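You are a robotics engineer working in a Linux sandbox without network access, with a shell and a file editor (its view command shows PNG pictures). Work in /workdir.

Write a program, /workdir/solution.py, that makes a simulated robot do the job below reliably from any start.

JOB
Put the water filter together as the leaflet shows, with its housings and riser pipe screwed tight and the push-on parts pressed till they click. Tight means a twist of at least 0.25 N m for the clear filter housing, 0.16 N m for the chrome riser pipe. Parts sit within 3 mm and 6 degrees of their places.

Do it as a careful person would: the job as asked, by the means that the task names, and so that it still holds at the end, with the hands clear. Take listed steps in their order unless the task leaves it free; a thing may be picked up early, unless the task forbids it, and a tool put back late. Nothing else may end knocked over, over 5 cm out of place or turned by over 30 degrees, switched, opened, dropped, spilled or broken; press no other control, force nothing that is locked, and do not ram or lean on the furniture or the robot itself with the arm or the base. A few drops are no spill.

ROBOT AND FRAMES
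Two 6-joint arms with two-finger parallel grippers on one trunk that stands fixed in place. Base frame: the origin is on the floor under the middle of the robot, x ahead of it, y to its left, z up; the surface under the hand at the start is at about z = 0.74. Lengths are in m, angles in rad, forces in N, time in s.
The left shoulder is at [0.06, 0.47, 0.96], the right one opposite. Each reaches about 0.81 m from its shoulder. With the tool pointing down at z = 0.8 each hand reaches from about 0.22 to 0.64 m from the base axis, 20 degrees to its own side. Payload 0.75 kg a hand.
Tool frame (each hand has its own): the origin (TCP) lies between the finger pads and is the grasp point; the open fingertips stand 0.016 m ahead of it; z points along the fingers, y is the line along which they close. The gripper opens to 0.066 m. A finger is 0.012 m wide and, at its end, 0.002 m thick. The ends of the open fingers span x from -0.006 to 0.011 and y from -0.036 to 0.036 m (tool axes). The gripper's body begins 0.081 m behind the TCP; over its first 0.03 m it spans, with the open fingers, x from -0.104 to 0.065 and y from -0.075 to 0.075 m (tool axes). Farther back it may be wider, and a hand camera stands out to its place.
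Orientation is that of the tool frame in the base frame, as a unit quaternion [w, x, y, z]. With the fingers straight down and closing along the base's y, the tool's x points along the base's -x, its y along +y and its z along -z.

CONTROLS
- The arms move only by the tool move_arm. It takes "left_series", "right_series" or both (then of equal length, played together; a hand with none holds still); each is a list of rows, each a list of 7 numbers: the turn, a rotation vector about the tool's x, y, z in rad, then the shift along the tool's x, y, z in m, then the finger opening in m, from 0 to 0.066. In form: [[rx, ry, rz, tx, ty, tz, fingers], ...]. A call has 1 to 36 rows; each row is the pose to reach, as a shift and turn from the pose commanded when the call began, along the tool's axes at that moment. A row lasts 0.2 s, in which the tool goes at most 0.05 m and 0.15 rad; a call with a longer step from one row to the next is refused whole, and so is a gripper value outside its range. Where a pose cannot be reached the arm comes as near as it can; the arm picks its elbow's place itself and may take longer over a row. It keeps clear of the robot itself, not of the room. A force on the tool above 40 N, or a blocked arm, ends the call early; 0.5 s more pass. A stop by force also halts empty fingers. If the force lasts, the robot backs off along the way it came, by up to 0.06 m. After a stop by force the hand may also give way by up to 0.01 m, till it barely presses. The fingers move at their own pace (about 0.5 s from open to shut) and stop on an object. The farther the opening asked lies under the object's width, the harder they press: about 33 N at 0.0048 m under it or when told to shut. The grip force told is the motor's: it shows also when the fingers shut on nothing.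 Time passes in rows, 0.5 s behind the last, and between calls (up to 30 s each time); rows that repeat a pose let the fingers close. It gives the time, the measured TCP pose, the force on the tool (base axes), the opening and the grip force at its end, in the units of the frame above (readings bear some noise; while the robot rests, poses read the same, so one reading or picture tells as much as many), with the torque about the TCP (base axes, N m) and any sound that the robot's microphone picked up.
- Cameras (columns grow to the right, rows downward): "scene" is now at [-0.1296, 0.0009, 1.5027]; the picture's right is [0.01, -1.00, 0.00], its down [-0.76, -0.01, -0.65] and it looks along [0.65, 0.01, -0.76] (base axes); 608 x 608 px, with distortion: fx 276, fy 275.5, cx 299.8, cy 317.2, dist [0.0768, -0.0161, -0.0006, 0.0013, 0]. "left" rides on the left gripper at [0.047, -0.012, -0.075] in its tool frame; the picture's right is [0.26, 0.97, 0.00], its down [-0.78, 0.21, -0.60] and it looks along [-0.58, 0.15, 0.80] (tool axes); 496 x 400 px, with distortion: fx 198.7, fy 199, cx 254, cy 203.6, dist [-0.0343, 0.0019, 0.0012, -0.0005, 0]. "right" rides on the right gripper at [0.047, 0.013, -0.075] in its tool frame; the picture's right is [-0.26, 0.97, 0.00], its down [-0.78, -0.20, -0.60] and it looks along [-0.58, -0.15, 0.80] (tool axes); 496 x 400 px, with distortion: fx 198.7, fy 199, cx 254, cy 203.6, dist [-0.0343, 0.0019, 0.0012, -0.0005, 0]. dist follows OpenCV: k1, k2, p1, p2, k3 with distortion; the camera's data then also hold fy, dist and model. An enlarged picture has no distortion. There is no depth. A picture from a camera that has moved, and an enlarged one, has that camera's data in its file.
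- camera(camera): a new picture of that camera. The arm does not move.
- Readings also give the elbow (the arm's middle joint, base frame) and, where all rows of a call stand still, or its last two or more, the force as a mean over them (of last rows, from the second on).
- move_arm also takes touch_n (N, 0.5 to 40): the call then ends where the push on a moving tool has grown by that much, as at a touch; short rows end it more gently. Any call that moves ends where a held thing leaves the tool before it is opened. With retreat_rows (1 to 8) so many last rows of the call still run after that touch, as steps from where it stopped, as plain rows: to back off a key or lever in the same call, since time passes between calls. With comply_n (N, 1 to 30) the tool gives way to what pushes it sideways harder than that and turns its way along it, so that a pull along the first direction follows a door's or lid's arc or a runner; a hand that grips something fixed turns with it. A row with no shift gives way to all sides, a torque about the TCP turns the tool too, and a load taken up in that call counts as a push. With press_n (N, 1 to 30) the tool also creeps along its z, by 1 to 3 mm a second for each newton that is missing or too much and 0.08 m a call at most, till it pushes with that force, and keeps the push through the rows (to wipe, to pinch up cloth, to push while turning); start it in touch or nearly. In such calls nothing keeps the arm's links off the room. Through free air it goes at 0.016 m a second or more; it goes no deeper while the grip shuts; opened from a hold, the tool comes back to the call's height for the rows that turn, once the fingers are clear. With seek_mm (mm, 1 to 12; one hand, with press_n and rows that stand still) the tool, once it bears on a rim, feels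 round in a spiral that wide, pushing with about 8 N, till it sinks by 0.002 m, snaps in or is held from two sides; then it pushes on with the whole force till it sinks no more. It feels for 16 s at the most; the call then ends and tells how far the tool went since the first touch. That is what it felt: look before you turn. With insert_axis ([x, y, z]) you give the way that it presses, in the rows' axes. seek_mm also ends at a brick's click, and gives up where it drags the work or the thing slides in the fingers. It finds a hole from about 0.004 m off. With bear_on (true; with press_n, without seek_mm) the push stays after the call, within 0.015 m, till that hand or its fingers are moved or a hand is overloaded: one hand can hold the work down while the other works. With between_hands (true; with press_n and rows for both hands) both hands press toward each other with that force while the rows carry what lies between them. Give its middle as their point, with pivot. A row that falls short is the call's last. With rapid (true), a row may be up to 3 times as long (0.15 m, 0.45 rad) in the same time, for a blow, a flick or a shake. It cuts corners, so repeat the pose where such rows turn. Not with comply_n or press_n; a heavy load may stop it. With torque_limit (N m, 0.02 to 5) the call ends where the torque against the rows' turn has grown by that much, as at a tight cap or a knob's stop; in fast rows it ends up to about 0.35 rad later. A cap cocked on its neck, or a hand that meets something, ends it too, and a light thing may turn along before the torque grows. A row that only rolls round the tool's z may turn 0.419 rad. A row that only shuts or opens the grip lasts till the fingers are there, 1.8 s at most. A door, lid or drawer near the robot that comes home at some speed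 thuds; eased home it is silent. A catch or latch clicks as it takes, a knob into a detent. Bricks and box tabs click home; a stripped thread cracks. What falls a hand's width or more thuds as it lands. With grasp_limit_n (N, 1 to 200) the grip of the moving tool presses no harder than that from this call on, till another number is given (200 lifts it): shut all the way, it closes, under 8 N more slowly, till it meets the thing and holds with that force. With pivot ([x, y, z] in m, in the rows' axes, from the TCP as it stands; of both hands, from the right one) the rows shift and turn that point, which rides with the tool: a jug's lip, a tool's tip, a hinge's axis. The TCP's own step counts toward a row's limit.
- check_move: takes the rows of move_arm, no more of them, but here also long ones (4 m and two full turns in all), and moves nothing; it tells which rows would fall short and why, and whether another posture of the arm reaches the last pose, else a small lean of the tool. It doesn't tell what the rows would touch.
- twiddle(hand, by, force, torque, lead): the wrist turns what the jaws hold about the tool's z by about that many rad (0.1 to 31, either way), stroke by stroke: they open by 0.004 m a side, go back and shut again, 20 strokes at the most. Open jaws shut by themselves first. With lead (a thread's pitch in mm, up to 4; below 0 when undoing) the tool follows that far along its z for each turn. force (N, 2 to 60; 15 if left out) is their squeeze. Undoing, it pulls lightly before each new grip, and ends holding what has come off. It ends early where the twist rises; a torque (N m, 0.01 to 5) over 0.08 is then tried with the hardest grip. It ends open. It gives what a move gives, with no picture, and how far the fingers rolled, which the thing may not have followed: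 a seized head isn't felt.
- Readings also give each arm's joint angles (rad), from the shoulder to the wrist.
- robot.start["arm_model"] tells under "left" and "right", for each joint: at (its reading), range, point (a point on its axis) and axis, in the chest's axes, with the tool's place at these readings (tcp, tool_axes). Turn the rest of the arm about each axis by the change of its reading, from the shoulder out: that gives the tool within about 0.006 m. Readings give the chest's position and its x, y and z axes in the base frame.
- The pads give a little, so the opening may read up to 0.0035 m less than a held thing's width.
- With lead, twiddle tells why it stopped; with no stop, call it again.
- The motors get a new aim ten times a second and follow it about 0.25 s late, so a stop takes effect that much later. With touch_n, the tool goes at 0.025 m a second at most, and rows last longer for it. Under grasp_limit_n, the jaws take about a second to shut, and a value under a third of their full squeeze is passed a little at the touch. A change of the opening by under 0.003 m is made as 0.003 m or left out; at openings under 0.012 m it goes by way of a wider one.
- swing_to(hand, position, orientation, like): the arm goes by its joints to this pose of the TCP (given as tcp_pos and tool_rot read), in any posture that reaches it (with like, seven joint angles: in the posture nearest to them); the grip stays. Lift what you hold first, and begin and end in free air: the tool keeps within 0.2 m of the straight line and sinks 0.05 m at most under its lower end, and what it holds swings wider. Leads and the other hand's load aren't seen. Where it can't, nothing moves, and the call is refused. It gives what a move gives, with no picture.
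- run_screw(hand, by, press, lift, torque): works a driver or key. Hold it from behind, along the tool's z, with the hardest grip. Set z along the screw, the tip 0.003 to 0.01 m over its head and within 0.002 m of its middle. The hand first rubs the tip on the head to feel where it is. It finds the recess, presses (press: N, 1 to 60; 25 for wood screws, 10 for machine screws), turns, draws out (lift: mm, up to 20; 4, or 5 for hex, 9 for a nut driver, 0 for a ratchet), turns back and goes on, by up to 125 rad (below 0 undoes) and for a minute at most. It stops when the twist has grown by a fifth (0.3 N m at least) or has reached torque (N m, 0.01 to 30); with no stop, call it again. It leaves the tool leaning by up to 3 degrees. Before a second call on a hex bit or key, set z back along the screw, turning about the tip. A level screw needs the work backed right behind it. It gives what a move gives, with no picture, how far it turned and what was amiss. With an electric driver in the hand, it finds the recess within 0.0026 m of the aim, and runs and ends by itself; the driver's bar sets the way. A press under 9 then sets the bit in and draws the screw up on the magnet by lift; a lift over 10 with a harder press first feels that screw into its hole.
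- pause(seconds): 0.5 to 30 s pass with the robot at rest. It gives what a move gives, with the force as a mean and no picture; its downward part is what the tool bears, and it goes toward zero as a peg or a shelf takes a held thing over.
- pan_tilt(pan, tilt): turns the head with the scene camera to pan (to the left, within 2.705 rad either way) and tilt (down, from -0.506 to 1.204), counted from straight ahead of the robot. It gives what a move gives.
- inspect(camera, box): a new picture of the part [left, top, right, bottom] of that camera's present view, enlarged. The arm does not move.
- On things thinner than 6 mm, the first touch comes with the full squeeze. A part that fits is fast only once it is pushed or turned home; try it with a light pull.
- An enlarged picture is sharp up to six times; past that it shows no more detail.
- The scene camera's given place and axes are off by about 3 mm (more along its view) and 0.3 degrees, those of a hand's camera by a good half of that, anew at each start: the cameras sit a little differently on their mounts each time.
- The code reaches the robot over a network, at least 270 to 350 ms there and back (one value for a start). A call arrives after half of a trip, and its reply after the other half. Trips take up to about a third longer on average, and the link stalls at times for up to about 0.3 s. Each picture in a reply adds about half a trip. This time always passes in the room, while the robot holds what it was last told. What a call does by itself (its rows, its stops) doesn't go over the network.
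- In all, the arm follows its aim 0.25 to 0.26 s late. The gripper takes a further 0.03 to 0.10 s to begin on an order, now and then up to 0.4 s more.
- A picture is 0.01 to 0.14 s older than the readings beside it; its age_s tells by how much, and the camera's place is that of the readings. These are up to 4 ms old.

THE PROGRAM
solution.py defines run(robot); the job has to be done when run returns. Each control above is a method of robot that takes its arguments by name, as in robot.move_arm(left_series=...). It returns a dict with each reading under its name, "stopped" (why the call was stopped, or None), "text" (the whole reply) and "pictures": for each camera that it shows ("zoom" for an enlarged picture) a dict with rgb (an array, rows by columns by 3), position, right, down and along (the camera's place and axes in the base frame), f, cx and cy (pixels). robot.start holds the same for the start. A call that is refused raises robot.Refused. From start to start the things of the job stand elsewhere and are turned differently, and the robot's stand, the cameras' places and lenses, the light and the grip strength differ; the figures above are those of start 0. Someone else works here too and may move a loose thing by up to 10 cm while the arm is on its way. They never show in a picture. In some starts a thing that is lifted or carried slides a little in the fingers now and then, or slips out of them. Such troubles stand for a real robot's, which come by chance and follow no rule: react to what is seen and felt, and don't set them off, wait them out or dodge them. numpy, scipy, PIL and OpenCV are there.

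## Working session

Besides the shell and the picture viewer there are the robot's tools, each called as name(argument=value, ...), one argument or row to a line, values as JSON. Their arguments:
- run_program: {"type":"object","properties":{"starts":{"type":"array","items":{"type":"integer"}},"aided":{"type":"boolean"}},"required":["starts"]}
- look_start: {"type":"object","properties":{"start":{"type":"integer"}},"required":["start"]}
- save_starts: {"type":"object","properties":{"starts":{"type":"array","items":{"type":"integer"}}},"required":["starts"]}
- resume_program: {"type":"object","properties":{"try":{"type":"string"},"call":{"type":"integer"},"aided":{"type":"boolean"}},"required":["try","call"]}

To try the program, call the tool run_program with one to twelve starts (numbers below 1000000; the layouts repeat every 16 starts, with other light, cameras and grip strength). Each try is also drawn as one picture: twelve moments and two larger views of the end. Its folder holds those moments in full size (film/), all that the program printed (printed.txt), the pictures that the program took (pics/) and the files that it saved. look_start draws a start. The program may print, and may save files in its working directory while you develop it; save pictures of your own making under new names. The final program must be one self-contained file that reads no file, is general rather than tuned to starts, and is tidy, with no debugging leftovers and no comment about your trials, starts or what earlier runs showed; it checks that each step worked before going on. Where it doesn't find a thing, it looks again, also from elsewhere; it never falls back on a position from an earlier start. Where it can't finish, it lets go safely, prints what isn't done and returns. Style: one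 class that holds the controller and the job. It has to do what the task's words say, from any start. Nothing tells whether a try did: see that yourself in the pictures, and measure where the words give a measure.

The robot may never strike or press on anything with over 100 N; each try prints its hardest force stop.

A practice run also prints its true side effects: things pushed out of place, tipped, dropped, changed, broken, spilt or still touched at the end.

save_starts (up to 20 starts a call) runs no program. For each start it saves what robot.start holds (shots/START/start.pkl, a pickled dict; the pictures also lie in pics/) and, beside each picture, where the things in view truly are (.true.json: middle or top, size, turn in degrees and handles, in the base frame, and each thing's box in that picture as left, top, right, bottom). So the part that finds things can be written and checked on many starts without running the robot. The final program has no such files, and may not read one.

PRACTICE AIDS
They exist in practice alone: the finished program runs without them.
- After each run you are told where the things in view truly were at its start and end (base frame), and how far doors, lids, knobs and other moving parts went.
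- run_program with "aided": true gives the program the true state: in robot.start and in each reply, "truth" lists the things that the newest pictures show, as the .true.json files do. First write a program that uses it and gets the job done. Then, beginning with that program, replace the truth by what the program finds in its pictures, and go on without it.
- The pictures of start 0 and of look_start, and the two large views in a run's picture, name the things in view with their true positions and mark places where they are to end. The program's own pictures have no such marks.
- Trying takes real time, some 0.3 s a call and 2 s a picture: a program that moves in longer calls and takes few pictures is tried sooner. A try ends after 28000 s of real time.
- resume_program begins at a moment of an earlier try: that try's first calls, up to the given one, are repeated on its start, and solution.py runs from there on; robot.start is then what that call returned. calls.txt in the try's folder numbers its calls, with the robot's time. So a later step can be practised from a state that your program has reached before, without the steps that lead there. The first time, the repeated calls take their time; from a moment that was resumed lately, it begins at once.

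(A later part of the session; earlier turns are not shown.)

```bash
cd /workdir && cat prog/e_grasps.py && sed -n 1,330p prog/f_job.py
```

```text
# ---------------------------------------------------------------- grasps

STANDOFF, CRUISE = 0.065, 0.86
AZIMUTHS = np.arange(24) * PI / 12
LEANS = (0, 0.2, 0.4, 0.6, 0.8, 1.0, 1.2, 1.4)

# Where a part can be held: height, width, and how much less good that is than the best hold.
CARTRIDGE_HOLDS = [(0.064, 0.0286, 0), (0.045, 0.0286, 0.4)]
HOLDS = {
    "ring": [(-0.001, 0.004, 0), (0.001, 0.004, 0.7), (0.003, 0.004, 1.2)],
    "white": CARTRIDGE_HOLDS, "black": CARTRIDGE_HOLDS, "green": CARTRIDGE_HOLDS,
    "housing": [(0.062, 0.05, 0), (0.046, 0.05, 0.4)],
    "connector": [(0.019, 0.018, 0), (0.022, 0.018, 0.3)],
    "riser": [(0.05, 0.015, 0), (0.066, 0.015, 0.3), (0.034, 0.015, 0.4)],
    "spout": [(0.007, 0.024, 0), (0.013, 0.024, 0), (0.019, 0.024, 0), (0.033, 0.007, 2)],
    "knob": [(0.009, 0.0256, 0)],
}


def hold(z, lean, roll, reach, y=0.0):
    """The tool in a part's frame, when the part's axis passes between the pads, reach beyond the TCP."""
    return at(0, y, z) @ aim(0, lean, roll) @ at(-0.003, 0, -reach)


@lru_cache(maxsize=None)
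def grasps(kind):
    """All the ways to hold a part, each at all azimuths: tool poses in its frame, widths and costs."""
    leans = {"ring": LEANS[1:6], "knob": np.arange(0, 3.1, 0.2)}.get(kind, LEANS)
    reaches = {"ring": (0.016,), "housing": (0.002,)}.get(kind, (0.005, 0.0085, 0.012))
    found = []
    for (z, width, cost), lean, roll, reach in product(HOLDS[kind], leans, (0, PI), reaches):
        poses = rz(AZIMUTHS) @ hold(z, lean, roll, reach, 0.0245 * (kind == "ring"))
        points = apply(inv(poses if kind == "spout" else poses[:1]), SHAPES[kind].hull)
        clash = (in_gripper(points, width + 0.003, 0) | in_gripper(points, width + PLAY, 0)).any(1)
        cost += 0.4 * lean + 12 * (reach - reaches[0]) + 1.2e4 * (reach - reaches[0]) ** 2
        if not clash.all():
            found.append((poses, width, np.where(clash, np.inf, np.full(len(poses), cost))))
    return [np.array(column) for column in zip(*found)]


def obstacles(things):
    """The map of heights, widened by several margins (mm)."""
    heights = relief(things)
    return {margin: widened(heights, margin / 1000) for margin in (-2, 2, 6, 14, 28)}


def depth_in(heights, points):
    """How far the deepest of each set of points lies in the map."""
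    return (heights[cells(points)] - points[..., 2]).max(-1)


def crowding(maps, hand, q, tools, widths):
    """How close the arm comes to other things in each of these poses; infinite where it would hit them."""
    body = np.concatenate([apply(tools, BODY), apply(links(hand, q)[1], FOREARM)], -2)
    cost = np.where(depth_in(maps[14], body) > -0.006, np.inf, 0.7 * (depth_in(maps[28], body) > -0.02))
    free = np.isfinite(cost)
    fingers = apply(tools[free], fingers_at(widths[free]))
    where = cells(fingers)
    depth = {margin: (maps[margin][where] - fingers[..., 2]).max(-1) for margin in (-2, 2, 6, 14)}
    cost[free] += (np.where(depth[-2] > 0.0015, np.inf, 0) + 0.4 * (depth[2] > -0.0015)
                   + np.clip((depth[2] - 0.001) * 1200, 0, 5) + np.clip((depth[6] - 0.002) * 200, 0, 1.2)
                   + np.clip((depth[14] - 0.003) * 50, 0, 0.4))
    return cost


def best_pair(kind, picks, places, on_seat):
    """The best hand and grasp for a pick and a place, and how the part is spun about its axis at the place."""
    poses, widths, costs = grasps(kind)
    spins = (AZIMUTHS - AZIMUTHS[:, None] + PI / 2) % (2 * PI) - PI / 2
    if kind != "spout":
        turning = 0 * spins
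    else:
        turning = np.where(on_seat & (spins > -0.6) & (spins < PI + 0.6), 2 + 0.5 * abs(spins), np.inf)
        np.fill_diagonal(turning, 0)
    totals = {hand: (costs + picks[hand])[:, :, None] + places[hand][:, None] + turning for hand in picks if hand in places}
    hand = min(totals, key=lambda hand: totals[hand].min())
    k, before, after = np.unravel_index(totals[hand].argmin(), totals[hand].shape)
    return {"cost": totals[hand].min(), "hand": hand, "grasp": poses[k, before], "width": widths[k], "spin": spins[before, after]}


def best_stretch(costs, lengths):
    """The run of samples that best combines length and ease: (cost, first index, last index)."""
    options = [(costs[k:k + n + 1].max() + costs[k:k + n + 1].mean() + 14 / n, k, k + n)
               for n in lengths for k in range(len(costs) - n)]
    return min(options)


# ---------------------------------------------------------------- the job

def fitting(kind, x, stops, rest, seat, **ways):
    """A step. Heights of the part's foot over the table: where it meets things, where it rests, where it ends."""
    return SimpleNamespace(kind=kind, x=x, stops=stops, rest=rest, seat=seat,
                           **{"reach": 0.69, "pitch": 0, "strokes": (), "shoulder": None, **ways})


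def strokes(z, width, reach, angle, squeeze, tight=None):
    """Turning by the grip at this height; it ends after angle, or when the twist has reached tight (N m)."""
    return SimpleNamespace(z=z, width=width, reach=reach, angle=angle, squeeze=squeeze, tight=tight)


LEAFLET_STEPS = [
    [fitting("ring", x, (0.044,), 0.0475, 0.030) for x in BOSS_X],
    [fitting(colour, x, (0.048,), 0.030, 0.030) for colour, x in zip(("white", "black", "green"), BOSS_X)],
    [fitting("housing", x, (0.11, 0.044), 0.0425, 0.0335, reach=0.68, pitch=0.003,
             strokes=[strokes(0.06, 0.05, 0.002, 26, 22, 0.36)])
     for x in BOSS_X],
    [fitting("connector", SOCKET_X, (0.044,), 0.035, 0.0325, shoulder=(0.0275, 0.011))],
    [fitting("riser", STUD_X, (0.042,), 0.036, 0.030, reach=0.675, pitch=0.0015,
             strokes=[strokes(0.062, 0.015, 0.003, 24, 20), strokes(0.01, 0.0276, 0.009, 9, 24, 0.24)])],
    [fitting("spout", STUD_X, (0.118,), 0.1085, 0.1065, shoulder=(0.026, 0.007))],
    [fitting("knob", STUD_X, (0.1435,), 0.135, 0.133, shoulder=(0.016, 0))],
]
PIVOT_X, BOSS_WIDTH = 0.145, 0.0426
SWIVEL = strokes(0.033, 0.007, 0.012, 0, 200)

# The unknowns: the base's place and turn, the scene camera's error, and for each arm the errors of its joints,
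# of its camera's mount and of its shoulder's place.
SLOTS = {"scene": slice(3, 9), "left": slice(9, 24), "right": slice(24, 39)}
DOUBT = np.r_[10, 10, 30, 5, 5, 5, 3, 3, 5, [25, 10, 12, 45, 45, 45, 3, 3, 3, 1.5, 1.5, 2, 2, 2, 2] * 2] / 1000
DRIFT = np.r_[0.15, 0.15, 0.8, np.zeros(6), [0.3, 0.3, 0.3, 0.6, 0.6, 0.6, *np.zeros(9)] * 2] / 1000

# The scene camera's enlarged pictures of the table: middle and size. The last one fills the gaps.
TILES = [(0.405, y, 0.42) for y in (0.39, 0.13, -0.13, -0.39)] + [(0.72, y, 0.51) for y in (0.35, 0, -0.35)] + [(0.6, 0, 1.7)]
PLAUSIBLE, SURE = 1.0, 1.45


class FilterJob:
    """Controller and job. A step that goes wrong raises RuntimeError; it is then cleared up and tried again."""

    def __init__(self, robot):
        self.robot, self.reading, self.snapped = robot, None, False
        self.lenses = {camera: as_view(picture) for camera, picture in robot.start["pictures"].items()}
        self.state, self.cov = np.zeros(len(DOUBT)), np.diag(DOUBT ** 2)
        self.arms = {hand: SimpleNamespace(q=None, command=None, bias=np.zeros(6), opening=WIDE, load=None) for hand in HANDS}
        self.note(robot.start)
        for hand, arm in self.arms.items():
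            arm.mount = inv(forward(hand, arm.q)) @ self.lenses[hand].told
        self.steps = [[SimpleNamespace(**vars(step), part=None, done=False) for step in group] for group in LEAFLET_STEPS]
        self.parts = [SimpleNamespace(kind=step.kind, shape=SHAPES[step.kind], pose=None, seat=None, last=None)
                      for group in self.steps for step in group]
        self.props, self.assembly, self.built_in, self.front, self.drags = [], BASE, [], DECK[0], 0

    # ------------------------------------------------------------ what is known

    def note(self, reading):
        self.reading = reading
        self.snapped |= "snap" in str(reading.get("heard"))
        for hand, arm in self.arms.items():
            q = np.delete(reading[hand + "_joint angles"], 2)
            J, miss = jacobian(hand, q)[3:], reading[hand + "_tcp_pos"] - forward(hand, q)[:3, 3]
            arm.q = q + J.T @ np.linalg.solve(J @ J.T + 0.035 * np.eye(3), miss)

    def base(self, state=None):
        x, y, turn = (self.state if state is None else state)[:3]
        return at(x, y, TABLE) @ rz(turn)

    def tool(self, hand, q=None, state=None):
        """Where the tool truly is at these joint readings."""
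        error = (self.state if state is None else state)[SLOTS[hand]]
        return at(*error[12:]) @ forward(hand, (self.arms[hand].q if q is None else q) + error[:6])

    def joints(self, hand, T):
        """The joint readings at which the tool truly has the pose T."""
        error = self.state[SLOTS[hand]]
        return inverse(hand, at(*-error[12:]) @ T) - error[:6]

    def camera_pose(self, view, state):
        error = state[SLOTS[view.camera]]
        if view.camera == "scene":
            return self.lenses["scene"].told @ nudge(error) @ inv(self.lenses["scene"].told) @ view.told
        return self.tool(view.camera, view.q, state) @ inv(forward(view.camera, view.q)) @ view.told @ nudge(error[6:12])

    def things(self, *without):
        """All that stands on the table, but for these parts (and the base, if BASE is among them)."""
        for part in self.parts:
            if part.seat is not None:
                part.pose = self.base() @ part.seat
        things = self.props + [SimpleNamespace(shape=BASE, pose=self.base())] + self.parts
        return [thing for thing in things
                if thing.pose is not None and not any(other is thing or other is thing.shape for other in without)]

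    def loose(self, kind=None):
        return [part for part in self.parts if part.pose is not None and part.seat is None and kind in (None, part.kind)]

    # ------------------------------------------------------------ moving

    def resync(self, hand):
        """Makes the robot's aim known again, by sending the arm to where it is."""
        arm = self.arms[hand]
        arm.command, arm.bias = arm.q + slack(hand, arm.q)[0], np.zeros(6)
        T = forward(hand, arm.command)
        self.note(self.robot.swing_to(hand=hand, position=T[:3, 3].tolist(), like=np.insert(arm.command, 2, 0).tolist(),
                                      orientation=np.roll(Rotation.from_matrix(T[:3, :3]).as_quat(), 1).tolist()))

    def drive(self, hand, commands, **options):
        """Plays joint commands as rows of tool poses."""
        arm, stops = self.arms[hand], np.array([self.arms[hand].command, *commands])
        if np.isnan(stops).any():
            raise RuntimeError(f"a pose is out of the {hand} arm's reach")
        counts = (strides(forward(hand, stops)) / (3 if options.get("rapid") else 1)).astype(int) + 1
        rows = np.concatenate([np.linspace(a, b, count + 1)[1:] for a, b, count in zip(stops, stops[1:], counts)])
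        for batch in np.array_split(rows, (len(rows) + 35) // 36):
            series = size_of(inv(forward(hand, arm.command)) @ forward(hand, batch))
            self.note(self.robot.move_arm(**{hand + "_series": np.insert(series, 6, arm.opening, 1).tolist()}, **options))
            arm.command, stopped = batch[-1], self.reading["stopped"]
            if stopped or "out of reach" in self.reading["text"]:
                self.resync(hand)
                raise RuntimeError(stopped or f"the {hand} arm fell short")

    def follow(self, hand, path, learn=False, **options):
        """Takes the joints along a path, leading each by its sag and by its friction."""
        arm, commands = self.arms[hand], []
        sag, friction = slack(hand, arm.q)
        side = np.clip((arm.command - arm.q - sag - arm.bias) / friction, -1, 1)
        for before, q in zip([arm.q, *path], path):
            side = np.clip(side + (q - before) / 0.0006, -1, 1)
            sag, friction = slack(hand, q)
            commands.append(q + sag + arm.bias + side * friction)
        self.drive(hand, commands, **options)
        if learn:
            arm.bias = np.clip(arm.bias + 0.4 * (path[-1] - arm.q), -0.008, 0.008)

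    def move(self, hand, T, step=0.015, learn=False):
        self.follow(hand, self.joints(hand, between(self.tool(hand), T, step)), learn)

    def settle(self, hand, T, tolerance, tries=4):
        """Moves in free air until the readings agree with the pose."""
        for _ in range(tries):
            miss = size_of(inv(T) @ self.tool(hand))
            if norm(miss[3:]) < tolerance and norm(miss[:3]) < 20 * tolerance:
                break
            self.move(hand, T, learn=True)

    def pushing(self, hand, T, force):
        """The joint command with which the tool, held at the pose T, exerts this force."""
        q = self.joints(hand, T)
        J, (sag, friction) = jacobian(hand, q), slack(hand, q)
        side = np.clip(3 * np.linalg.solve(J, np.r_[0, 0, 0, unit(force)]), -1, 1)
        return q + sag + self.arms[hand].bias + side * friction + J[3:].T @ force / STIFFNESS

    def press(self, hand, T, newtons):
        command = self.pushing(hand, T, -newtons * UP)
        self.drive(hand, [*np.linspace(self.arms[hand].command, command, 5)[1:], command])

    def relax(self, hand):
        arm = self.arms[hand]
        self.drive(hand, np.linspace(arm.command, arm.q + slack(hand, arm.q)[0] + arm.bias, 3)[1:])

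    def grip(self, hand, opening, squeeze=200):
        self.arms[hand].opening = min(opening, WIDE)
        self.drive(hand, [self.arms[hand].command], grasp_limit_n=squeeze)

    def grips(self, hand, width):
        return max(width - 0.005, 0.0008) < self.reading[hand + "_opening"] < width + 0.003

    def let_go(self, hand, width):
        """Opens the fingers and draws them back along the tool."""
        self.relax(hand)
        self.grip(hand, width + PLAY)
        self.arms[hand].load = None
        self.move(hand, self.tool(hand) @ at(z=-STANDOFF))

    def route(self, hand, goal):
        """Joint angles that lead up, across and down to the goal, over the things on the table."""
        arm = self.arms[hand]
        points = np.r_[BODY, fingers_at(max(arm.opening - PLAY, 0))[::5]]
        if arm.load:
            points = np.r_[points, apply(inv(arm.load.grasp), arm.load.part.shape.hull[::4])]
        heights = widened(relief(self.things()), 0.028)
        roomy, best = np.maximum(heights + 0.025, CRUISE), (np.inf, None)

        def rising(q, level):
            T = self.tool(hand, q)
            ladder = self.joints(hand, at(z=np.arange(0.025, level - apply(T, points)[:, 2].min() + 0.02, 0.025)) @ T)
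            return [q, *ladder[np.cumsum(strain(ladder)) < np.inf]]

        for level, arch in product((0, CRUISE, 0.89, 0.92, 0.95), (0, 0.12, 0.3)):
            up, down = rising(arm.q, level), rising(goal, level)
            share = np.linspace(0, 1, 40)[:, None]
            across = up[-1] + share * (down[-1] - up[-1]) - arch * np.sqrt(4 * share * (1 - share)) * np.eye(6)[1]
            tools = self.tool(hand, across)
            swept = np.concatenate([apply(tools, points), apply(links(hand, across)[1], FOREARM)], 1)
            depth = over(depth_in(roomy, swept)) + 10 * over(depth_in(heights, swept))
            cost = 1000 * depth[1:] @ norm(np.diff(swept[..., :2], axis=0)).max(1) + 0.08 * len(up + down) + 3 * arch
            if cost < best[0]:
                gone = np.r_[0, np.cumsum(strides(tools))]
                marks = np.linspace(0, gone[-1], int(gone[-1] * 1.15) + 3)[1:]
                best = (cost, [*up[1:], *np.transpose([np.interp(marks, gone, joint) for joint in across.T]), *down[-2::-1]])
        return np.array(best[1])

    def travel(self, hand, T, give_way=True):
        goal, other = self.joints(hand, T), OTHER[hand]
        if np.isnan(goal).any():
            raise RuntimeError(f"a pose is out of the {hand} arm's reach")
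        path = self.route(hand, goal)
        if give_way and norm(skeleton(hand, path)[:, :, None] - skeleton(other, self.arms[other].q)).min() < 0.13:
            self.park(other)
        self.arms[hand].bias = np.zeros(6)
        self.follow(hand, path)

    def park(self, hand):
        T = at(0.27, -0.6 * SIDE[hand], 1.1) @ aim(-0.3 * SIDE[hand], 0)
        if norm(self.tool(hand)[:3, 3] - T[:3, 3]) > 0.04:
            self.travel(hand, T, give_way=False)

    def effort(self, hand, tools, widths, maps, clear=()):
        """The cost of each tool pose. The arm must also reach the poses in clear, which go with them."""
        q = self.joints(hand, tools)
        lean = np.arccos(np.clip(-tools[..., 2, 2], -1, 1))
        cost = np.where(lean < 1.42, strain(q) + 2 * over(lean - 0.9), np.inf)
        for others in clear:
            fine = cost < 8
            cost[fine] += 0.3 * strain(self.joints(hand, others[fine]))
        fine = cost < 8
        cost[fine] += crowding(maps, hand, q[fine], tools[fine], np.broadcast_to(widths, cost.shape)[fine])
        return np.where(fine, cost, np.inf)

    # ------------------------------------------------------------ looking

    def present_view(self, camera):
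        """A camera's lens at its present pose."""
        view = SimpleNamespace(**vars(self.lenses[camera]), camera=camera)
        if camera != "scene":
            view.q = self.arms[camera].q
            view.told = forward(camera, view.q) @ self.arms[camera].mount
        view.pose = self.camera_pose(view, self.state)
        return view

    def picture(self, camera, point, size):
        """An enlarged picture of so many metres round a point."""
        whole = self.present_view(camera)
        frame = np.array(whole.rgb.shape[1::-1])
        half = np.minimum(max(size / 2 * scale_at(whole, point), frame[0] / 12), frame / 2)
        middle = np.clip(project(whole, point), half, frame - half)
        self.note(self.robot.inspect(camera=camera, box=np.r_[middle - half, middle + half].astype(int).tolist()))
        view = as_view(self.reading["pictures"]["zoom"])
        view.camera, view.q, view.play = camera, self.arms[camera].q if camera in HANDS else None, 0.0015
        view.pose = self.camera_pose(view, self.state)
        return view

    def screen(self, views, *without):
        """Tells the views what stands in their way."""
        heights, arms, loads = relief(self.things(*without)), [], []
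        for hand, arm in self.arms.items():
            frames = links(hand, arm.q + self.state[SLOTS[hand]][:6])
            arms.append(((*frames[:3], self.tool(hand)), self.reading[hand + "_opening"]))
            if arm.load and not any(arm.load.part is other for other in without):
                loads.append(SimpleNamespace(shape=arm.load.part.shape, pose=self.tool(hand) @ inv(arm.load.grasp)))
        for view in views:
            view.hides = blocker(view.pose[:3, 3], heights, arms, loads)
        return views

    def sight(self, view):
        """Finds the base in a picture, and learns from it where the base, the camera and its arm truly are."""
        self.cov += np.diag(DRIFT ** 2)
        view.pose, view.play, view.on_base, base = self.camera_pose(view, self.state), 1e-5, None, self.base()
        self.screen([view], BASE, *self.built_in)
        centre = apply(base, self.assembly.centre)
        H = np.transpose([size_of(about(-centre, view.pose @ inv(self.camera_pose(view, state)) @ self.base(state) @ inv(base)))
                          for state in self.state + 1e-6 * np.eye(len(DOUBT))]) / 1e-6
        spread = H @ self.cov @ H.T
        found = track([view], self.assembly, base, 3 * spread + resting_prior(0.001, 0.001, 0.003, 0.003))
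        if found.quality < 0.27 or found.count < 25:
            return False
        total = spread + 4 * found.cov + resting_prior(0.0002, 0.0002, 0.001, 0.001)
        total *= max(1.0, found.offset @ inv(total) @ found.offset / 25)
        gain = self.cov @ H.T @ inv(total)
        self.state, self.cov = self.state + gain @ found.offset, self.cov - gain @ total @ gain.T
        view.on_base = inv(found.pose) @ view.pose
        return True

    def views_of_seat(self, point, size):
        """Pictures from all the cameras that face a point of the base, each placed by the base that it shows."""
        views = [self.picture(camera, point, size) for camera in ("scene", *HANDS)
                 if camera == "scene" or self.faces(camera, point, 0)]
        if not any([self.sight(view) for view in views]):
            raise RuntimeError("the base isn't where it was")
        for view in views:
            placed = view.on_base is not None
            view.pose = self.base() @ view.on_base if placed else self.camera_pose(view, self.state)
            view.play = 0.00015 if placed else 0.0015
        return views

    def faces(self, hand, point, border):
        view = self.present_view(hand)
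        u, v = project(view, point) / view.rgb.shape[1::-1]
        return 0 < apply(inv(view.pose), point)[2] < 0.55 and border < u < 1 - border and border < v < 1 - 7 * border

    def look(self, hand, point, distance, turns=(-0.5, 0, 0.5), leans=(0.3, 0.6, 0.9), rolls=(0, PI)):
        """Points a hand's camera at a point, from the easiest of these directions that has a free view."""
        arm, maps = self.arms[hand], obstacles(self.things())
        turn, lean, roll, farther = grid(turns, leans, rolls, (1, 1.2, 1.45, 1.8)).T
        spot = apply(arm.mount, distance * farther[:, None] * unit(np.array([0, -0.55, 1])))
        tools = at(*point) @ aim(bearing(point - SHOULDER[hand]) + turn, lean, roll) @ at(*-spot.T)
        cost = self.effort(hand, tools, WIDE, maps) + 3 * farther + 100 * over(0.9 - apply(tools, FINGERS)[..., 2].min(1))
        cost += 0.2 * np.nan_to_num(abs(self.joints(hand, tools) - arm.q).max(1))
        for k in np.flatnonzero(cost < np.inf):
            eye = apply(tools[k], arm.mount[:3, 3])
            cost[k] += 3 * blocker(eye, maps[6], [], [])(point[None] + 0.045 * unit(eye - point))[0]
        if cost.min() < np.inf:
            arm.opening = WIDE
            self.travel(hand, tools[cost.argmin()])
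        return cost.min() < np.inf

    def calibrate(self, hand):
        centre, seen = apply(self.base(), 0.04 * UP), 0
        for turn, lean, roll in ((0, 0.3, 0), (0.7, 0.7, 0), (0.5, 0.6, 1.3), (-0.5, 0.6, -1.3), (-0.7, 0.7, 0), (0, 0.8, 2.5)):
            if self.look(hand, centre, 0.2, (turn, turn / 2), (lean, lean + 0.2), (roll,)):
                seen += self.sight(self.picture(hand, centre, 0.6))
        self.park(hand)
        if seen < 3:
            raise RuntimeError(f"the {hand} hand's camera didn't find the base")

    # ------------------------------------------------------------ finding things

    def paints_of(self, view):
        """A picture's paints, without the things that are known."""
        paints = paints_in(view.rgb, white_in(view.rgb))
        for thing in self.things(GREEN_BOARD, BEIGE_BOARD):
            strike_out(view, paints, thing.shape, thing.pose)
        return paints

    def survey_table(self):
        """Finds the table's edge, the leaflet, the base and the boards. Gives the plan view that shows them."""
        for hand in HANDS:
            self.park(hand)
        plan = plan_view([self.picture("scene", np.array([x, y, TABLE]), size) for x, y, size in TILES])
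        paints = paints_in(plan.rgb, white_in(plan.rgb))
        rows = np.flatnonzero(paints["wood"].mean(1) > 80).max() - 22
        plan.rgb, plan.camera, paints = plan.rgb[:rows], "scene", {name: paint[:rows] for name, paint in paints.items()}
        self.front, self.props = on_level(plan, np.array([0, rows]), TABLE)[0], []
        for thing in (LEAFLET, GREEN_BOARD, BEIGE_BOARD):
            score, T = locate_large(plan, paints, thing, 0.6)
            if score > 0.9:
                self.props.append(SimpleNamespace(shape=thing, pose=T))
                strike_out(plan, paints, thing, T)
        if not self.state.any() or not self.sight(self.picture("scene", self.base()[:3, 3], 0.4)):
            paints = paints_in(plan.rgb, white_in(plan.rgb))
            score, T = locate_large(plan, paints, self.assembly, PI)
            if score < 1.2:
                raise RuntimeError("the base isn't found")
            self.shift_base(T, 0.01)
            self.sight(self.picture("scene", T[:3, 3], 0.4))
        return plan

    def shift_base(self, T, doubt):
        self.state[:3] = *T[:2, 3], bearing(T[:3, 0])
        self.cov[:3, :3] += np.diag([doubt, doubt, 4 * doubt]) ** 2

    def find(self, part, view, paints):
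        """Looks for a part where its paint shows in the view, and checks each such place with a second camera."""
        best, heights = (0.0, None), relief(self.things())
        seeds = patches(view, paints, part.shape, 4) + ([] if part.last is None else [project(view, part.last)])
        for seed in seeds:
```

```bash
cd /workdir && sed -n 331,808p prog/f_job.py
```

```text
            if best[0] > SURE or not in_frame(view, seed):
                continue
            point = on_level(view, seed, TABLE + 0.03)
            camera = nearest_hand(point) if view.camera == "scene" else "scene"
            if camera != "scene" and not self.faces(camera, point, 0.08):
                self.look(camera, point, 0.33)
            second = self.screen([self.picture(camera, point, 2 * part.shape.radius + 0.1)])
            best = max(best, locate([view] + second, paints, part.kind, seed, heights), key=lambda match: match[0])
        if best[0] > PLAUSIBLE:
            part.pose = best[1]
            strike_out(view, paints, part.shape, part.pose)

    def survey(self):
        """Checks the loose parts that are known, and looks for the others: from above, then from the hands."""
        plan = self.survey_table()
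        for part in self.loose():
            found = track(self.screen([plan], part), part.shape, part.pose, resting_prior(0.002, 0.001, 0.01, 0.03))
            if found.quality < 0.33:
                part.pose, part.last = None, apply(part.pose, part.shape.centre)
        plan.hides, paints = None, self.paints_of(plan)
        missing = sorted((part for part in self.parts if part.pose is None), key=lambda part: list(SHAPES).index(part.kind))
        for part in missing:
            self.find(part, plan, paints)
        for hand, (x, y) in product(HANDS, ((0.45, 0), (0.42, 0.3), (0.65, 0.2), (0.3, 0.1))):
            missing, point = [part for part in missing if part.pose is None], np.array([x, -y * SIDE[hand], TABLE])
            if missing and self.look(hand, point, 0.33, leans=(0.2, 0.5)):
                view = self.screen([self.picture(hand, point, 0.5)])[0]
                paints = self.paints_of(view)
                for part in missing:
                    self.find(part, view, paints)

    # ------------------------------------------------------------ planning

    def grasp_costs(self, kind, T, maps, rise=0.05, hands=HANDS):
        """For each hand, the cost of each grasp on a part at the pose T, from where it is also to rise."""
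        poses, widths, _ = grasps(kind)
        tools = T @ poses
        return {hand: self.effort(hand, tools, widths[:, None], maps, (tools @ at(z=-STANDOFF), at(z=rise) @ tools))
                for hand in hands}

    def seat_costs(self, step, maps):
        z = step.rest if step.strokes else max(step.seat, step.rest - 0.003) if step.shoulder else step.rest
        return self.grasp_costs(step.kind, self.base() @ at(step.x, 0, z), maps, step.stops[0] + 0.02 - z)

    def spots(self, part, maps, hands):
        """A few level and free places on the table, within easy reach of these hands."""
        places = grid(np.arange(self.front + 0.05, 0.7, 0.015), np.arange(-0.5, 0.5, 0.015), [0])
        places[:, 2] = maps[-2][cells(places)]
        level = np.isclose(maps[2], TABLE) | (abs(maps[2] - TABLE - 0.008) < 0.0015)
        room = np.minimum(*[cv2.distanceTransform(np.uint8(area), cv2.DIST_L2, 5)[cells(places)] * CELL + slack
                            for area, slack in ((level, 0.02), (maps[2] < TABLE + 0.013, 0))]) - part.shape.radius
        cost = np.where(room > 0.015, -2 * np.minimum(room, 0.07), np.inf)
        cost += np.max([abs(norm(places[:, :2] - SHOULDER[hand][:2]) - 0.4) for hand in hands], 0)
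        chosen = []
        while len(chosen) < 3 and cost.min() < np.inf:
            chosen.append(places[cost.argmin()])
            cost[norm(places - chosen[-1]) < 0.07] = np.inf
        return chosen

    def plan(self, step, part, detour):
        """The best way to take a part to its seat, or else, by way of detour, to a place from where it can get there."""
        kind, maps = part.kind, obstacles(self.things(part))
        places, plans = self.seat_costs(step, maps), []
        flips = [np.eye(4)] + [at(z=0.08) @ rx(PI)] * (HOLDS[kind] is CARTRIDGE_HOLDS)
        for T in part.pose @ np.array(flips):
            picks = self.grasp_costs(kind, T, maps)
            plans.append(SimpleNamespace(**best_pair(kind, picks, places, True), start=T, rest=None))
            hands = {min(HANDS, key=lambda hand: costs[hand].min()) for costs in (picks, places)}
            if not detour or min(picks[hand].min() for hand in HANDS) == np.inf:
                continue
            for spot, (turn, span, _) in product(self.spots(part, maps, hands), RESTS[kind]):
                for heading in np.arange(0, max(span, 0.1), PI / 6):
                    rest = at(*spot) @ rz(heading) @ laid(part.shape, turn)
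                    there = self.grasp_costs(kind, rest, maps, hands=hands)
                    first = best_pair(kind, picks, there, False)
                    first["cost"] += best_pair(kind, there, places, True)["cost"] + 1 + (abs(turn[2, 2]) < 0.5)
                    plans.append(SimpleNamespace(**first, start=T, rest=rest))
        best = min(plans, key=lambda plan: plan.cost)
        best.step, best.part = step, part
        return best

    def next_plan(self, steps):
        """The best move for any of these steps; seats far from the hand go first, so that it needn't reach over others."""
        def order(plan):
            return plan.cost - 15 * norm(apply(self.base(), np.array([plan.step.x, 0, 0])) - SHOULDER[plan.hand])

        plans = [self.plan(step, part, False) for step in steps for part in self.loose(step.kind)]
        if not plans:
            raise RuntimeError(f"the {steps[0].kind} isn't found")
        if min(plan.cost for plan in plans) > 6:
            plans = [self.plan(step, part, True) for step in steps[:1] for part in self.loose(step.kind)] + plans
        best = min(plans, key=order)
        if best.cost == np.inf:
            raise RuntimeError(f"no grasp takes the {best.part.kind} to its seat")
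        return best

    # ------------------------------------------------------------ handling

    def take(self, plan):
        """Picks the part up. Gives False if it lies too far from where the plan expects it."""
        hand, part, arm = plan.hand, plan.part, self.arms[plan.hand]
        arm.opening = min(plan.width + PLAY, WIDE)
        self.travel(hand, plan.start @ plan.grasp @ at(z=-STANDOFF))
        centre = apply(plan.start, part.shape.centre)
        views = self.screen([self.picture(camera, centre, 2 * part.shape.radius + 0.07) for camera in (hand, "scene")], part)
        views[0].play = 0.0003
        found = track(views, part.shape, plan.start, resting_prior(0.007, 0.003, 0.05, 0.1))
        if found.quality < 0.3:
            part.pose, part.last = None, centre
            raise RuntimeError(f"the {part.kind} isn't where it was")
        part.pose, T = found.pose, found.pose @ plan.grasp
        if norm(found.offset[3:]) > 0.012 or norm(found.offset[:3]) > 0.25:
            return False
        self.settle(hand, T @ at(z=-0.03), 0.0012)
        self.move(hand, T, 0.008)
        self.grip(hand, 0)
        grasp = inv(part.pose) @ self.tool(hand)
        grasp = grasp @ at(y=(inv(grasp) @ plan.grasp)[1, 3])
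        arm.load, part.pose, part.last = SimpleNamespace(part=part, grasp=grasp, width=plan.width), None, centre
        if self.grips(hand, plan.width):
            self.move(hand, at(z=0.04) @ self.tool(hand), 0.01)
        if not self.grips(hand, plan.width):
            raise RuntimeError(f"the {part.kind} isn't in the fingers")
        return True

    def measure_load(self, hand, views, slip):
        """Finds how the part sits in the fingers, where it may have slid by about slip. Gives its pose."""
        load, tool = self.arms[hand].load, self.tool(hand)
        T = tool @ inv(load.grasp)
        load.part.last = apply(T, load.part.shape.centre)
        if not self.grips(hand, load.width):
            raise RuntimeError(f"the {load.part.kind} has left the fingers")
        spread = np.kron(np.eye(2), tool[:3, :3])
        spread[3:, :3] = np.cross(tool[:3, :3].T, load.part.last - tool[:3, 3]).T
        spread *= np.array([0.01, 0.01, 0.01, 0.001, 0.001, 0.001]) + slip * np.array([4, 25, 4, 1, 0.25, 1])
        found = track(self.screen(views, load.part), load.part.shape, T, spread @ spread.T)
        if found.quality < 0.22:
            raise RuntimeError(f"the {load.part.kind} can't be made out in the fingers")
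        load.grasp = inv(found.pose) @ tool
        return found.pose

    def put_down(self, hand, rest):
        load = self.arms[hand].load
        self.travel(hand, at(z=0.03) @ rest @ load.grasp)
        centre = apply(at(z=0.03) @ rest, load.part.shape.centre)
        self.measure_load(hand, [self.picture(camera, centre, 0.16) for camera in (hand, "scene")], 0.004)
        self.settle(hand, at(z=0.012) @ rest @ load.grasp, 0.0015)
        self.move(hand, at(z=-0.001) @ rest @ load.grasp, 0.004)
        load.part.pose = rest
        self.let_go(hand, load.width)

    def insert(self, hand, step, spin):
        """Brings the held part over its seat, lines it up by sight and lowers it."""
        load, slip = self.arms[hand].load, 0.004

        def seat(z):
            return self.base() @ at(step.x, 0, z) @ rz(spin)

        self.look(OTHER[hand], seat(step.stops[-1])[:3, 3], 0.36, leans=(0.7, 1.0))
        self.travel(hand, seat(step.stops[0] + 0.02) @ load.grasp)
        for attempt in range(4):
            for z in [step.stops[0] + 0.02] * (attempt == 0) + [stop + 0.007 for stop in step.stops[-1 if attempt else 0:]]:
                for _ in range(4):
                    self.settle(hand, seat(z) @ load.grasp, 0.0007)
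                    expected = self.tool(hand) @ inv(load.grasp)
                    views = self.views_of_seat(seat(z)[:3, 3], 0.2)
                    change, slip = size_of(inv(expected) @ self.measure_load(hand, views, slip)), 0.001
                    if z > step.stops[-1] + 0.01 or (norm(change[3:]) < 0.001 and norm(change[:2]) < 0.03):
                        break
                self.settle(hand, seat(z) @ load.grasp, 0.0005 if z < step.stops[-1] + 0.01 else 0.0015)
            if self.lower(hand, step, seat(0)):
                load.part.seat = at(step.x, 0, step.rest) @ rz(spin)
                return
            self.move(hand, at(z=0.012) @ self.tool(hand), 0.004)
            slip = 0.002
        raise RuntimeError(f"the {step.kind} doesn't go on its seat")

    def lower(self, hand, step, seat):
        """Lowers the held part the last bit, and presses it if it is a push fit. Gives whether it went in."""
        grasp = self.arms[hand].load.grasp
        self.snapped = False
        self.move(hand, at(z=step.rest) @ seat @ grasp, 0.003)
        if step.kind == "ring":
            return True
        for newtons in (4, 9, 14, 19, 22) if step.shoulder else (3, 7):
            self.press(hand, at(z=step.seat if step.shoulder else step.rest) @ seat @ grasp, newtons)
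            height = (self.tool(hand) @ inv(grasp))[2, 3] - TABLE - step.rest
            if self.snapped or (height < 0.0025 and not step.shoulder) or (height > 0.003 and newtons > 5):
                break
        self.relax(hand)
        return self.snapped or height <= 0.003

    def push_home(self, step):
        """Presses a push-on part with the fingertips on its shoulder."""
        (z, width), part = step.shoulder, step.part
        maps, options = obstacles(self.things(part)), []
        for hand, lean, roll in product(HANDS, LEANS[:6], (0, PI)):
            grasp = rz(AZIMUTHS) @ hold(z + 0.003 * np.sin(lean), lean, roll, 0.016) @ at(-0.002 * np.cos(roll) * (lean > 0))
            tools = part.pose @ grasp
            cost = self.effort(hand, tools, width, maps, (tools @ at(z=-STANDOFF),)) + 2 * lean
            options.append((cost.min(), hand, tools[cost.argmin()]))
        cost, hand, T = min(options, key=lambda option: option[0])
        if cost == np.inf:
            raise RuntimeError(f"no hand reaches the {part.kind} to press it")
        self.arms[hand].opening, self.snapped = width + PLAY if width else 0, False
        self.travel(hand, T @ at(z=-STANDOFF))
        self.views_of_seat(part.pose[:3, 3], 0.2)
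        self.settle(hand, at(z=0.004) @ T @ at(z=-0.02 * bool(width)), 0.001)
        self.settle(hand, at(z=0.004) @ T, 0.001, 2)
        self.grip(hand, 0)
        self.move(hand, T, 0.002)
        for newtons in (10, 18, 24, 29, 33):
            if not self.snapped:
                self.press(hand, at(z=-0.002) @ T, newtons)
        self.relax(hand)
        self.grip(hand, width + PLAY if width else 0)
        self.move(hand, at(z=0.004) @ self.tool(hand), 0.004)
        self.move(hand, self.tool(hand) @ at(z=-STANDOFF))

    def plan_strokes(self, part, how):
        """The hand, the grasp and the range of headings that turn a part best."""
        maps, options = obstacles(self.things(part)), []
        foot = at(*part.pose[:3, 3])
        for hand, lean, roll in product(HANDS, LEANS[:7], (0, PI)):
            grasp = hold(how.z, lean, roll, how.reach)
            if in_gripper(apply(inv(grasp), part.shape.hull), how.width + 0.003, 0.001 * (how.width > 0.02)).any():
                continue
            headings = bearing(foot[:3, 3] - SHOULDER[hand]) + np.arange(-27, 28) * 0.1
            tools = foot @ rz(headings) @ grasp
            costs = self.effort(hand, tools, how.width, maps, (tools @ at(z=-STANDOFF),))
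            costs[1:][abs(np.diff(self.joints(hand, tools), axis=0)).max(1) > 0.3] = np.inf
            cost, first, last = best_stretch(costs, (3, 5, 7, 10, 14, 18, 24, 32, 44))
            options.append((cost + lean, hand, grasp, headings[first], headings[last]))
        cost, *best = min(options, key=lambda option: option[0])
        if cost == np.inf:
            raise RuntimeError(f"no hand has room to turn the {part.kind}")
        return best

    def twist(self, hand):
        """The clockwise torque about the vertical that the hand exerts, from the part of it along the tool."""
        along = self.tool(hand)[:3, 2]
        return (along @ self.reading[hand + "_moment"] + 0.03) / along[2]

    def turn(self, step, how, angle):
        """Turns a fitted part clockwise by angle, stroke by stroke. Gives whether it ended tight."""
        part, sense, left, tight = step.part, np.sign(angle), abs(angle), False
        hand, grasp, first, last = self.plan_strokes(part, how)
        start = last if sense > 0 else first

        def tools(turned):
            return at(*apply(self.base(), part.seat[:3, 3])) @ rz(start - sense * turned) @ grasp

        self.arms[hand].opening = min(how.width + PLAY + 0.004, WIDE)
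        self.travel(hand, tools(0) @ at(z=-STANDOFF))
        self.views_of_seat(part.pose[:3, 3], 0.2)
        self.settle(hand, tools(0) @ at(z=-0.035), 0.002)
        self.move(hand, tools(0), 0.01)
        while True:
            self.settle(hand, tools(0), 0.0012, 2)
            self.grip(hand, 0, how.squeeze)
            if not self.grips(hand, how.width):
                raise RuntimeError(f"the {part.kind} isn't between the fingers")
            span = min(left, last - first)
            arc = np.linspace(0, span, int(span / 0.11) + 2)
            for piece in np.array_split(arc[1:], int(span / 0.8) + 1 if how.tight else 1):
                self.follow(hand, self.joints(hand, at(z=-step.pitch * sense * piece / 2 / PI) @ tools(piece)))
                tight = bool(how.tight) and self.twist(hand) > how.tight
                if tight:
                    break
            left -= piece[-1]
            part.seat = part.seat @ rz(-sense * piece[-1])
            part.seat[2, 3] = max(part.seat[2, 3] - step.pitch * sense * piece[-1] / 2 / PI, step.seat)
            if tight or left < 0.02:
                self.let_go(hand, how.width)
                return tight
            self.relax(hand)
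            self.grip(hand, how.width + PLAY + 0.004)
            self.follow(hand, self.joints(hand, tools(arc[-2::-1])), learn=True)

    def check(self, step, z):
        """Finds a part on its seat, with its foot near the height z. Gives its pose on the base."""
        part = step.part
        part.seat[2, 3] = z
        T = self.base() @ part.seat
        views = self.screen(self.views_of_seat(apply(T, part.shape.centre / 2), 0.2), part)
        found = track(views, part.shape, self.base() @ part.seat, resting_prior(0.002, 0.003, 0.04, 0.15))
        seat = inv(self.base()) @ found.pose
        if found.quality < 0.25 or norm(seat[:2, 3] - [step.x, 0]) > 0.0028 or seat[2, 2] < np.cos(0.09):
            raise RuntimeError(f"the {part.kind} isn't on its seat")
        return seat

    def secure(self, step):
        """Screws, presses or swivels a part that has been put on, and checks that it is home."""
        part = step.part
        if step.strokes:
            self.check(step, part.seat[2, 3])
            for how in step.strokes:
                if self.turn(step, how, how.angle) != bool(how.tight):
                    raise RuntimeError(f"the {part.kind} doesn't get tight")
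        if step.shoulder and not self.snapped:
            self.check(step, step.rest)
            self.push_home(step)
        for _ in range(4):
            seat = self.check(step, step.seat)
            askew = bearing(seat[:3, 0]) if part.kind == "spout" else 0
            if abs(askew) < 0.045:
                break
            part.seat = at(step.x, 0, step.seat) @ rz(askew)
            self.turn(step, SWIVEL, askew + 2 * PI * (askew < -PI / 2))
        if abs(seat[2, 3] - step.seat) > 0.0025 or abs(askew) > 0.09:
            raise RuntimeError(f"the {part.kind} isn't home")
        if step.strokes:
            self.built_in.append(part)
            self.assembly = shape(*self.assembly.pieces, *[moved(piece, part.seat) for piece in part.shape.pieces])
        step.done = True

    # ------------------------------------------------------------ bringing the base within reach

    def reach_cost(self, bases):
        """How hard it is to get the parts to their seats with the base at each of these poses."""
        cost = np.zeros(len(bases))
        for step in sum(self.steps, []):
            where = apply(bases, np.array([[step.x, 0, 0]]))[:, 0, :2]
            far = {hand: (over(norm(where - SHOULDER[hand][:2]) - step.reach) / 0.015) ** 2 for hand in HANDS}
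            hands = [nearest_hand(part.pose[:3, 3]) for part in self.loose(step.kind)] or HANDS
            cost += np.mean([np.minimum(far[hand], far[OTHER[hand]] + 0.6) for hand in hands], 0)
        return cost

    def plan_drag(self):
        """The first of up to three pivots about the base's ends that are worth making: (the end to pull, angle)."""
        taken = widened(relief(self.things(BASE)), 0.008) > TABLE + 0.002
        taken[:cells(np.array([self.front + 0.005, 0]))[0]] = True
        rim = BASE.hull[(abs(BASE.hull[:, :2]) > [0.153, 0.041]).any(1)][::2]
        states = [(self.reach_cost(self.base()[None])[0], 0, self.base(), None)]
        best = states[0]
        for _ in range(3):
            following = []
            for (_, paid, T, first), end, sense in product(states, (-1, 1), (-1, 1)):
                angles = sense * 0.06 * np.arange(11)
                poses = T @ about(np.array([-end * PIVOT_X, 0, 0]), rz(angles))
                boss = apply(poses, np.array([[end * BOSS_X[2], 0, 0]]))[:, 0, :2]
                within_reach = np.max([np.cumprod(norm(boss - SHOULDER[hand][:2]) < 0.725) for hand in HANDS], 0)
                overlap = taken[cells(apply(poses, rim))].sum(1)
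                possible = np.flatnonzero(within_reach * np.cumprod(overlap <= overlap[0]))[2:]
                following += [(paid + 2.5 + 3 * abs(angle) + left, paid + 2.5 + 3 * abs(angle), U, first or (end, angle))
                              for angle, U, left in zip(angles[possible], poses[possible], self.reach_cost(poses[possible]))]
            states = sorted(following, key=lambda state: state[0])[:40]
            best = min([best] + states, key=lambda state: state[0])
        return best[3]

    def plan_boss_grip(self, end, angle):
        """The hand and the grasp, in the base's frame, for pulling one end round by its boss."""
        maps, options = obstacles(self.things(BASE)), []
        turned = self.base() @ about(np.array([-end * PIVOT_X, 0, 0]), rz(angle))
        for hand, lean, roll in product(HANDS, LEANS[2:6], (0, PI)):
            grasp = at(end * BOSS_X[2]) @ rz(AZIMUTHS) @ hold(0.0395, lean, roll, 0.0104)
            tools = self.base() @ grasp
            cost = (self.effort(hand, tools, BOSS_WIDTH, maps, (tools @ at(z=-STANDOFF),))
                    + self.effort(hand, turned @ grasp, BOSS_WIDTH, maps) + 3 * abs(np.sin(AZIMUTHS)))
            options.append((cost.min(), hand, grasp[cost.argmin()]))
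        cost, *best = min(options, key=lambda option: option[0])
        if cost == np.inf:
            raise RuntimeError("no hand reaches the base to turn it")
        return best

    def drag(self, end, angle):
        """Pivots the base about one end, pulling no harder than it takes."""
        hand, grasp = self.plan_boss_grip(end, angle)
        pivot, boss, before = np.array([-end * PIVOT_X, 0, 0]), np.array([end * BOSS_X[2], 0, 0]), self.base()
        self.arms[hand].opening = BOSS_WIDTH + PLAY + 0.004
        self.travel(hand, before @ grasp @ at(z=-STANDOFF))
        self.views_of_seat(apply(before, boss), 0.25)
        before, turned, newtons = self.base(), 0.0, 7.0
        self.settle(hand, before @ grasp @ at(z=-0.025), 0.001)
        self.move(hand, before @ grasp, 0.008)
        self.grip(hand, 0)
        try:
            while abs(turned) < abs(angle) - 0.015 and newtons < 20 and self.grips(hand, BOSS_WIDTH):
                T = before @ about(pivot, rz(turned + 0.03 * np.sign(angle)))
                command = self.pushing(hand, T @ grasp, newtons * end * np.sign(angle) * T[:3, 1] + 3 * UP)
                self.drive(hand, np.linspace(self.arms[hand].command, command, 4)[1:])
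                now = bearing(end * (apply(inv(before) @ self.tool(hand) @ inv(grasp), boss) - pivot))
                newtons, turned = newtons + np.clip(1.5 - 50 * abs(now - turned), -1.5, 1.5), now
        finally:
            self.shift_base(before @ about(pivot, rz(turned)), 0.006)
            self.let_go(hand, BOSS_WIDTH + 0.004)
        self.views_of_seat(self.base()[:3, 3], 0.4)

    # ------------------------------------------------------------ the job

    def advance(self, steps):
        """Makes one move toward these steps."""
        drag = self.plan_drag() if self.drags < 6 and all(part.seat is None for part in self.parts) else None
        if drag:
            self.drags += 1
            return self.drag(*drag)
        for step in steps:
            if step.part:
                return self.secure(step)
        plan = self.next_plan(steps)
        if not self.take(plan):
            return
        if plan.rest is not None:
            return self.put_down(plan.hand, plan.rest @ rz(plan.spin))
        self.insert(plan.hand, plan.step, plan.spin)
        plan.step.part = plan.part
        self.let_go(plan.hand, plan.width)
        self.secure(plan.step)

    def clear_up(self):
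        """After a mishap: puts down what is held, gets the hands clear and finds out where things are."""
        for hand, arm in self.arms.items():
            if arm.load and self.grips(hand, arm.load.width):
                self.set_aside(hand)
            elif arm.load or arm.opening == 0:
                self.let_go(hand, max(self.reading[hand + "_opening"], arm.load.width if arm.load else 0))
        for step in sum(self.steps, []):
            if step.part and not step.done:
                try:
                    self.check(step, step.part.seat[2, 3])
                except RuntimeError:
                    step.part.last = apply(self.base() @ step.part.seat, step.part.shape.centre)
                    step.part.pose = step.part.seat = None
                    step.part = None

    def set_aside(self, hand):
        """Puts the held part down on a free place."""
        load, maps, options = self.arms[hand].load, obstacles(self.things()), []
        for spot, (turn, span, likely) in product(self.spots(load.part, maps, [hand]), RESTS[load.part.kind]):
            spins = rz(AZIMUTHS if load.part.kind != "spout" else np.zeros(1))
            rests = (at(*spot) @ rz(AZIMUTHS[:, None]) @ laid(load.part.shape, turn) @ spins).reshape(-1, 4, 4)
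            tools = rests @ load.grasp
            cost = self.effort(hand, tools, load.width, maps, (tools @ at(z=-STANDOFF),)) + (span > 0) + 20 * (1 - likely)
            options.append((cost.min(), rests[cost.argmin()]))
        self.put_down(hand, min(options, key=lambda option: option[0])[1])

    def prepare(self):
        for hand in HANDS:
            self.resync(hand)
        self.survey_table()
        for hand in HANDS:
            self.calibrate(hand)
        self.survey()

    def run(self):
        mishaps, ready, lost = 0, False, False
        while mishaps < 14:
            steps = next(([step for step in group if not step.done] for group in self.steps
                          if not all(step.done for step in group)), None)
            if steps is None:
                break
            try:
                if not ready:
                    self.prepare()
                    ready = True
                elif lost:
                    self.clear_up()
                    self.survey()
                lost = False
                self.advance(steps)
            except (RuntimeError, self.robot.Refused) as mishap:
                print(f"Trying again: {mishap}.")
                mishaps, lost = mishaps + 1, True
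        self.finish()

    def finish(self):
        try:
            self.clear_up()
            for hand in HANDS:
                self.park(hand)
        except (RuntimeError, self.robot.Refused) as mishap:
            print(f"Could not get the hands clear: {mishap}.")
        undone = [step.kind for step in sum(self.steps, []) if not step.done]
        print("Not fitted: " + ", ".join(undone) + "." if undone else "The water filter is assembled.")


def run(robot):
    FilterJob(robot).run()
```

```bash
cd /workdir && cat tools.sh mk.sh; ls tmp src runs | head -120; cat tmp/lib.py; cat tmp/dry.py; ls $(ls -d runs/* | tail -1)
```

```text
last(){ ls -d /workdir/runs/* | tail -1; }
cd /workdir; (cat src/kin.py; grep -v '^from kin' src/vis1.py; cat src/core.py src/$1.py) > solution.py; python3 -m py_compile solution.py
runs:
002_start0
004_start0
004_start1
004_start2
004_start3
004_start4
004_start5
004_start6
004_start7
005_start10
005_start11
005_start12
005_start13
005_start14
005_start15
005_start8
005_start9
006_start0
007_start0
008_start0
008_start22
009_start0
010_start0
011_start0
012_start0
013_start0
014_start0
015_start6
016_start6
017_start6
018_start6
019_start6
020_start6
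021_start6
022_start6
023_start6
024_start6
025_start3
026_start3
027_start16
027_start17
027_start18
027_start19
028_start20
028_start21
028_start22
028_start23
028_start24
028_start25
028_start26
028_start27
028_start28
028_start29
028_start30
028_start31

src:
core.py
dev.py
exp1.py
exp10.py
exp11.py
exp11b.py
exp12.py
exp12b.py
exp13.py
exp13b.py
exp14.py
exp14b.py
exp15.py
exp15b.py
exp16.py
exp16b.py
exp17.py
exp17b.py
exp18.py
exp18b.py
exp2.py
exp3.py
exp4.py
exp5.py
exp6.py
exp7.py
exp8.py
exp9.py
kin.py
t1.py
vis0.py
vis1.py

tmp:
a.png
a.txt
all.png
b.png
b.txt
ba.py
ba2.py
bp.py
cal.py
cal1.py
cal2.py
carve.py
col.py
dry.py
fr.py
fr2.py
fr3.py
lay.py
leaf.py
lib.py
m.png
mont.py
mos.py
o1
o2
plan0.png
plan1.png
plan10.png
import pickle,glob,sys,time,os
os.environ['OMP_NUM_THREADS']=os.environ['OPENBLAS_NUM_THREADS']='1'
for f in sorted(glob.glob('/workdir/prog/[a-f]_*.py')): exec(compile(open(f).read(),f,'exec'))
from PIL import Image
np.set_printoptions(precision=1,suppress=True,linewidth=200)
DIRS=sorted(glob.glob('/workdir/runs/02[78]*'))
def load(i): return pickle.load(open(DIRS[i]+'/data.pkl','rb'))
def draw(view,thing,T,im=None,k=1,col=(255,0,0)):
    im=cv2.resize(view.rgb,None,fx=k,fy=k,interpolation=cv2.INTER_CUBIC) if im is None else im
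    P,uv,n,c=seen_edges(view,thing,T)
    for v in uv.reshape(-1,2): im[int(round((v[1]+.5)*k-.5)),int(round((v[0]+.5)*k-.5))]=col
    return im
KEY={'base':'base','ring':'ring','white s':'white','black':'black','green m':'green','clear':'housing','riser':'riser','spout':'spout','knob':'knob','connector':'connector','green h':'gboard','beige':'bboard'}
def kind(t): return [v for k,v in KEY.items() if k in t['name']].__add__([t['name']])[0]
exec(open('/workdir/tmp/lib.py').read())
START=pickle.load(open(sorted(glob.glob('/workdir/shots/*/start.pkl'))[0],'rb'))
def desc(G):
    z=G[:3,2]; return 'b%.1f%s'%(np.arccos(np.clip(-z[2],-1,1)),'u' if G[2,0]>0 else 'd')
def setup(i,jit=None):
    D=load(i); J=FilterJob(SimpleNamespace(start=START,Refused=KeyError)); sv=pickle.load(open(f'tmp/sv{i}.pkl','rb')); d=dict(sv)
    J.props=[SimpleNamespace(shape=s,pose=d[k]) for k,s in (('leaflet',LEAFLET),('gboard',GREEN_BOARD),('bboard',BEIGE_BOARD))]
    J.shift_base(d['base'],0); J.front=min(d['gboard'][0,3],d['bboard'][0,3])-.17; H=relief(J.props)
    TR=[t for t in D['truth']]; TR+=list({t['name']:t for v in D['views'] for t in v[2] if t['name'] not in [a['name'] for a in TR]}.values())
    e=(d['base'][:3,3]-[t for t in TR if kind(t)=='base'][0]['centre'])*[1,1,0]; sv=[a for a in sv]
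    for p in J.parts:
        k=[n for n,a in enumerate(sv) if a[0]==p.kind][0]; T=sv.pop(k)[1]; c=apply(T,p.shape.centre); L=[t for t in TR if kind(t)==p.kind]
        if L and p.kind not in('ring','housing'):
            t=L[0]
            if norm(t['centre']+e-c)>.015 or abs(np.degrees(np.arccos(T[2,2]))-t['tilt'])>20:
                R=rz(np.radians(t['yaw']))@ry(np.radians(t['tilt'])); T=at(*(t['centre']+e-apply(R,p.shape.centre)))@R
        p.pose=set_down(p.shape,T,H)
    return J
def dry(J,tag):
    out=[]; t0=time.process_time()
    for n in range(6):
        d=J.plan_drag()
        if not d: break
        try: h,g=J.plan_boss_grip(*d)
        except RuntimeError as e: out.append('DRAGFAIL'); break
        out.append('drag(%d,%.2f,%s)'%(*d,h[0])); J.shift_base(J.base()@about(np.array([-d[0]*PIVOT_X,0,0]),rz(d[1])),0)
    out.append('rc%.1f'%J.reach_cost(J.base()[None])[0])
    for grp in J.steps:
        for n in range(9):
            steps=[s for s in grp if not s.done]
            if not steps: break
            try: p=J.next_plan(steps)
            except RuntimeError as e: out.append('FAIL:'+steps[0].kind); steps[0].done=True; continue
            out.append('%s%s%s%.1f'%(p.part.kind[:3],p.hand[0].upper(),'>' if p.rest is not None else ':',p.cost)+(desc(p.grasp) if '-v' in sys.argv else ''))
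            if p.rest is not None: p.part.pose=p.rest@rz(p.spin); continue
            st=p.step; p.part.seat=at(st.x,0,st.rest)@rz(p.spin); J.things()
            for how in list(st.strokes)+([SWIVEL] if st.kind=='spout' and p.spin else []):
                try: h,g,a,b=J.plan_strokes(p.part,how); out[-1]+='[%s%s %.1f]'%(h[0],desc(g),b-a)
                except RuntimeError: out[-1]+='[FAIL]'
            p.part.seat=at(st.x,0,st.seat); st.done=True
    print(tag,' '.join(out),'%.0fs'%(time.process_time()-t0),flush=True)
if __name__=='__main__':
    for i in [int(a) for a in sys.argv[1:] if a!='-v']: dry(setup(i),i)
calls.txt
data.pkl
film
film.png
log.txt
pics
printed.txt
solution.py
state.pkl
```

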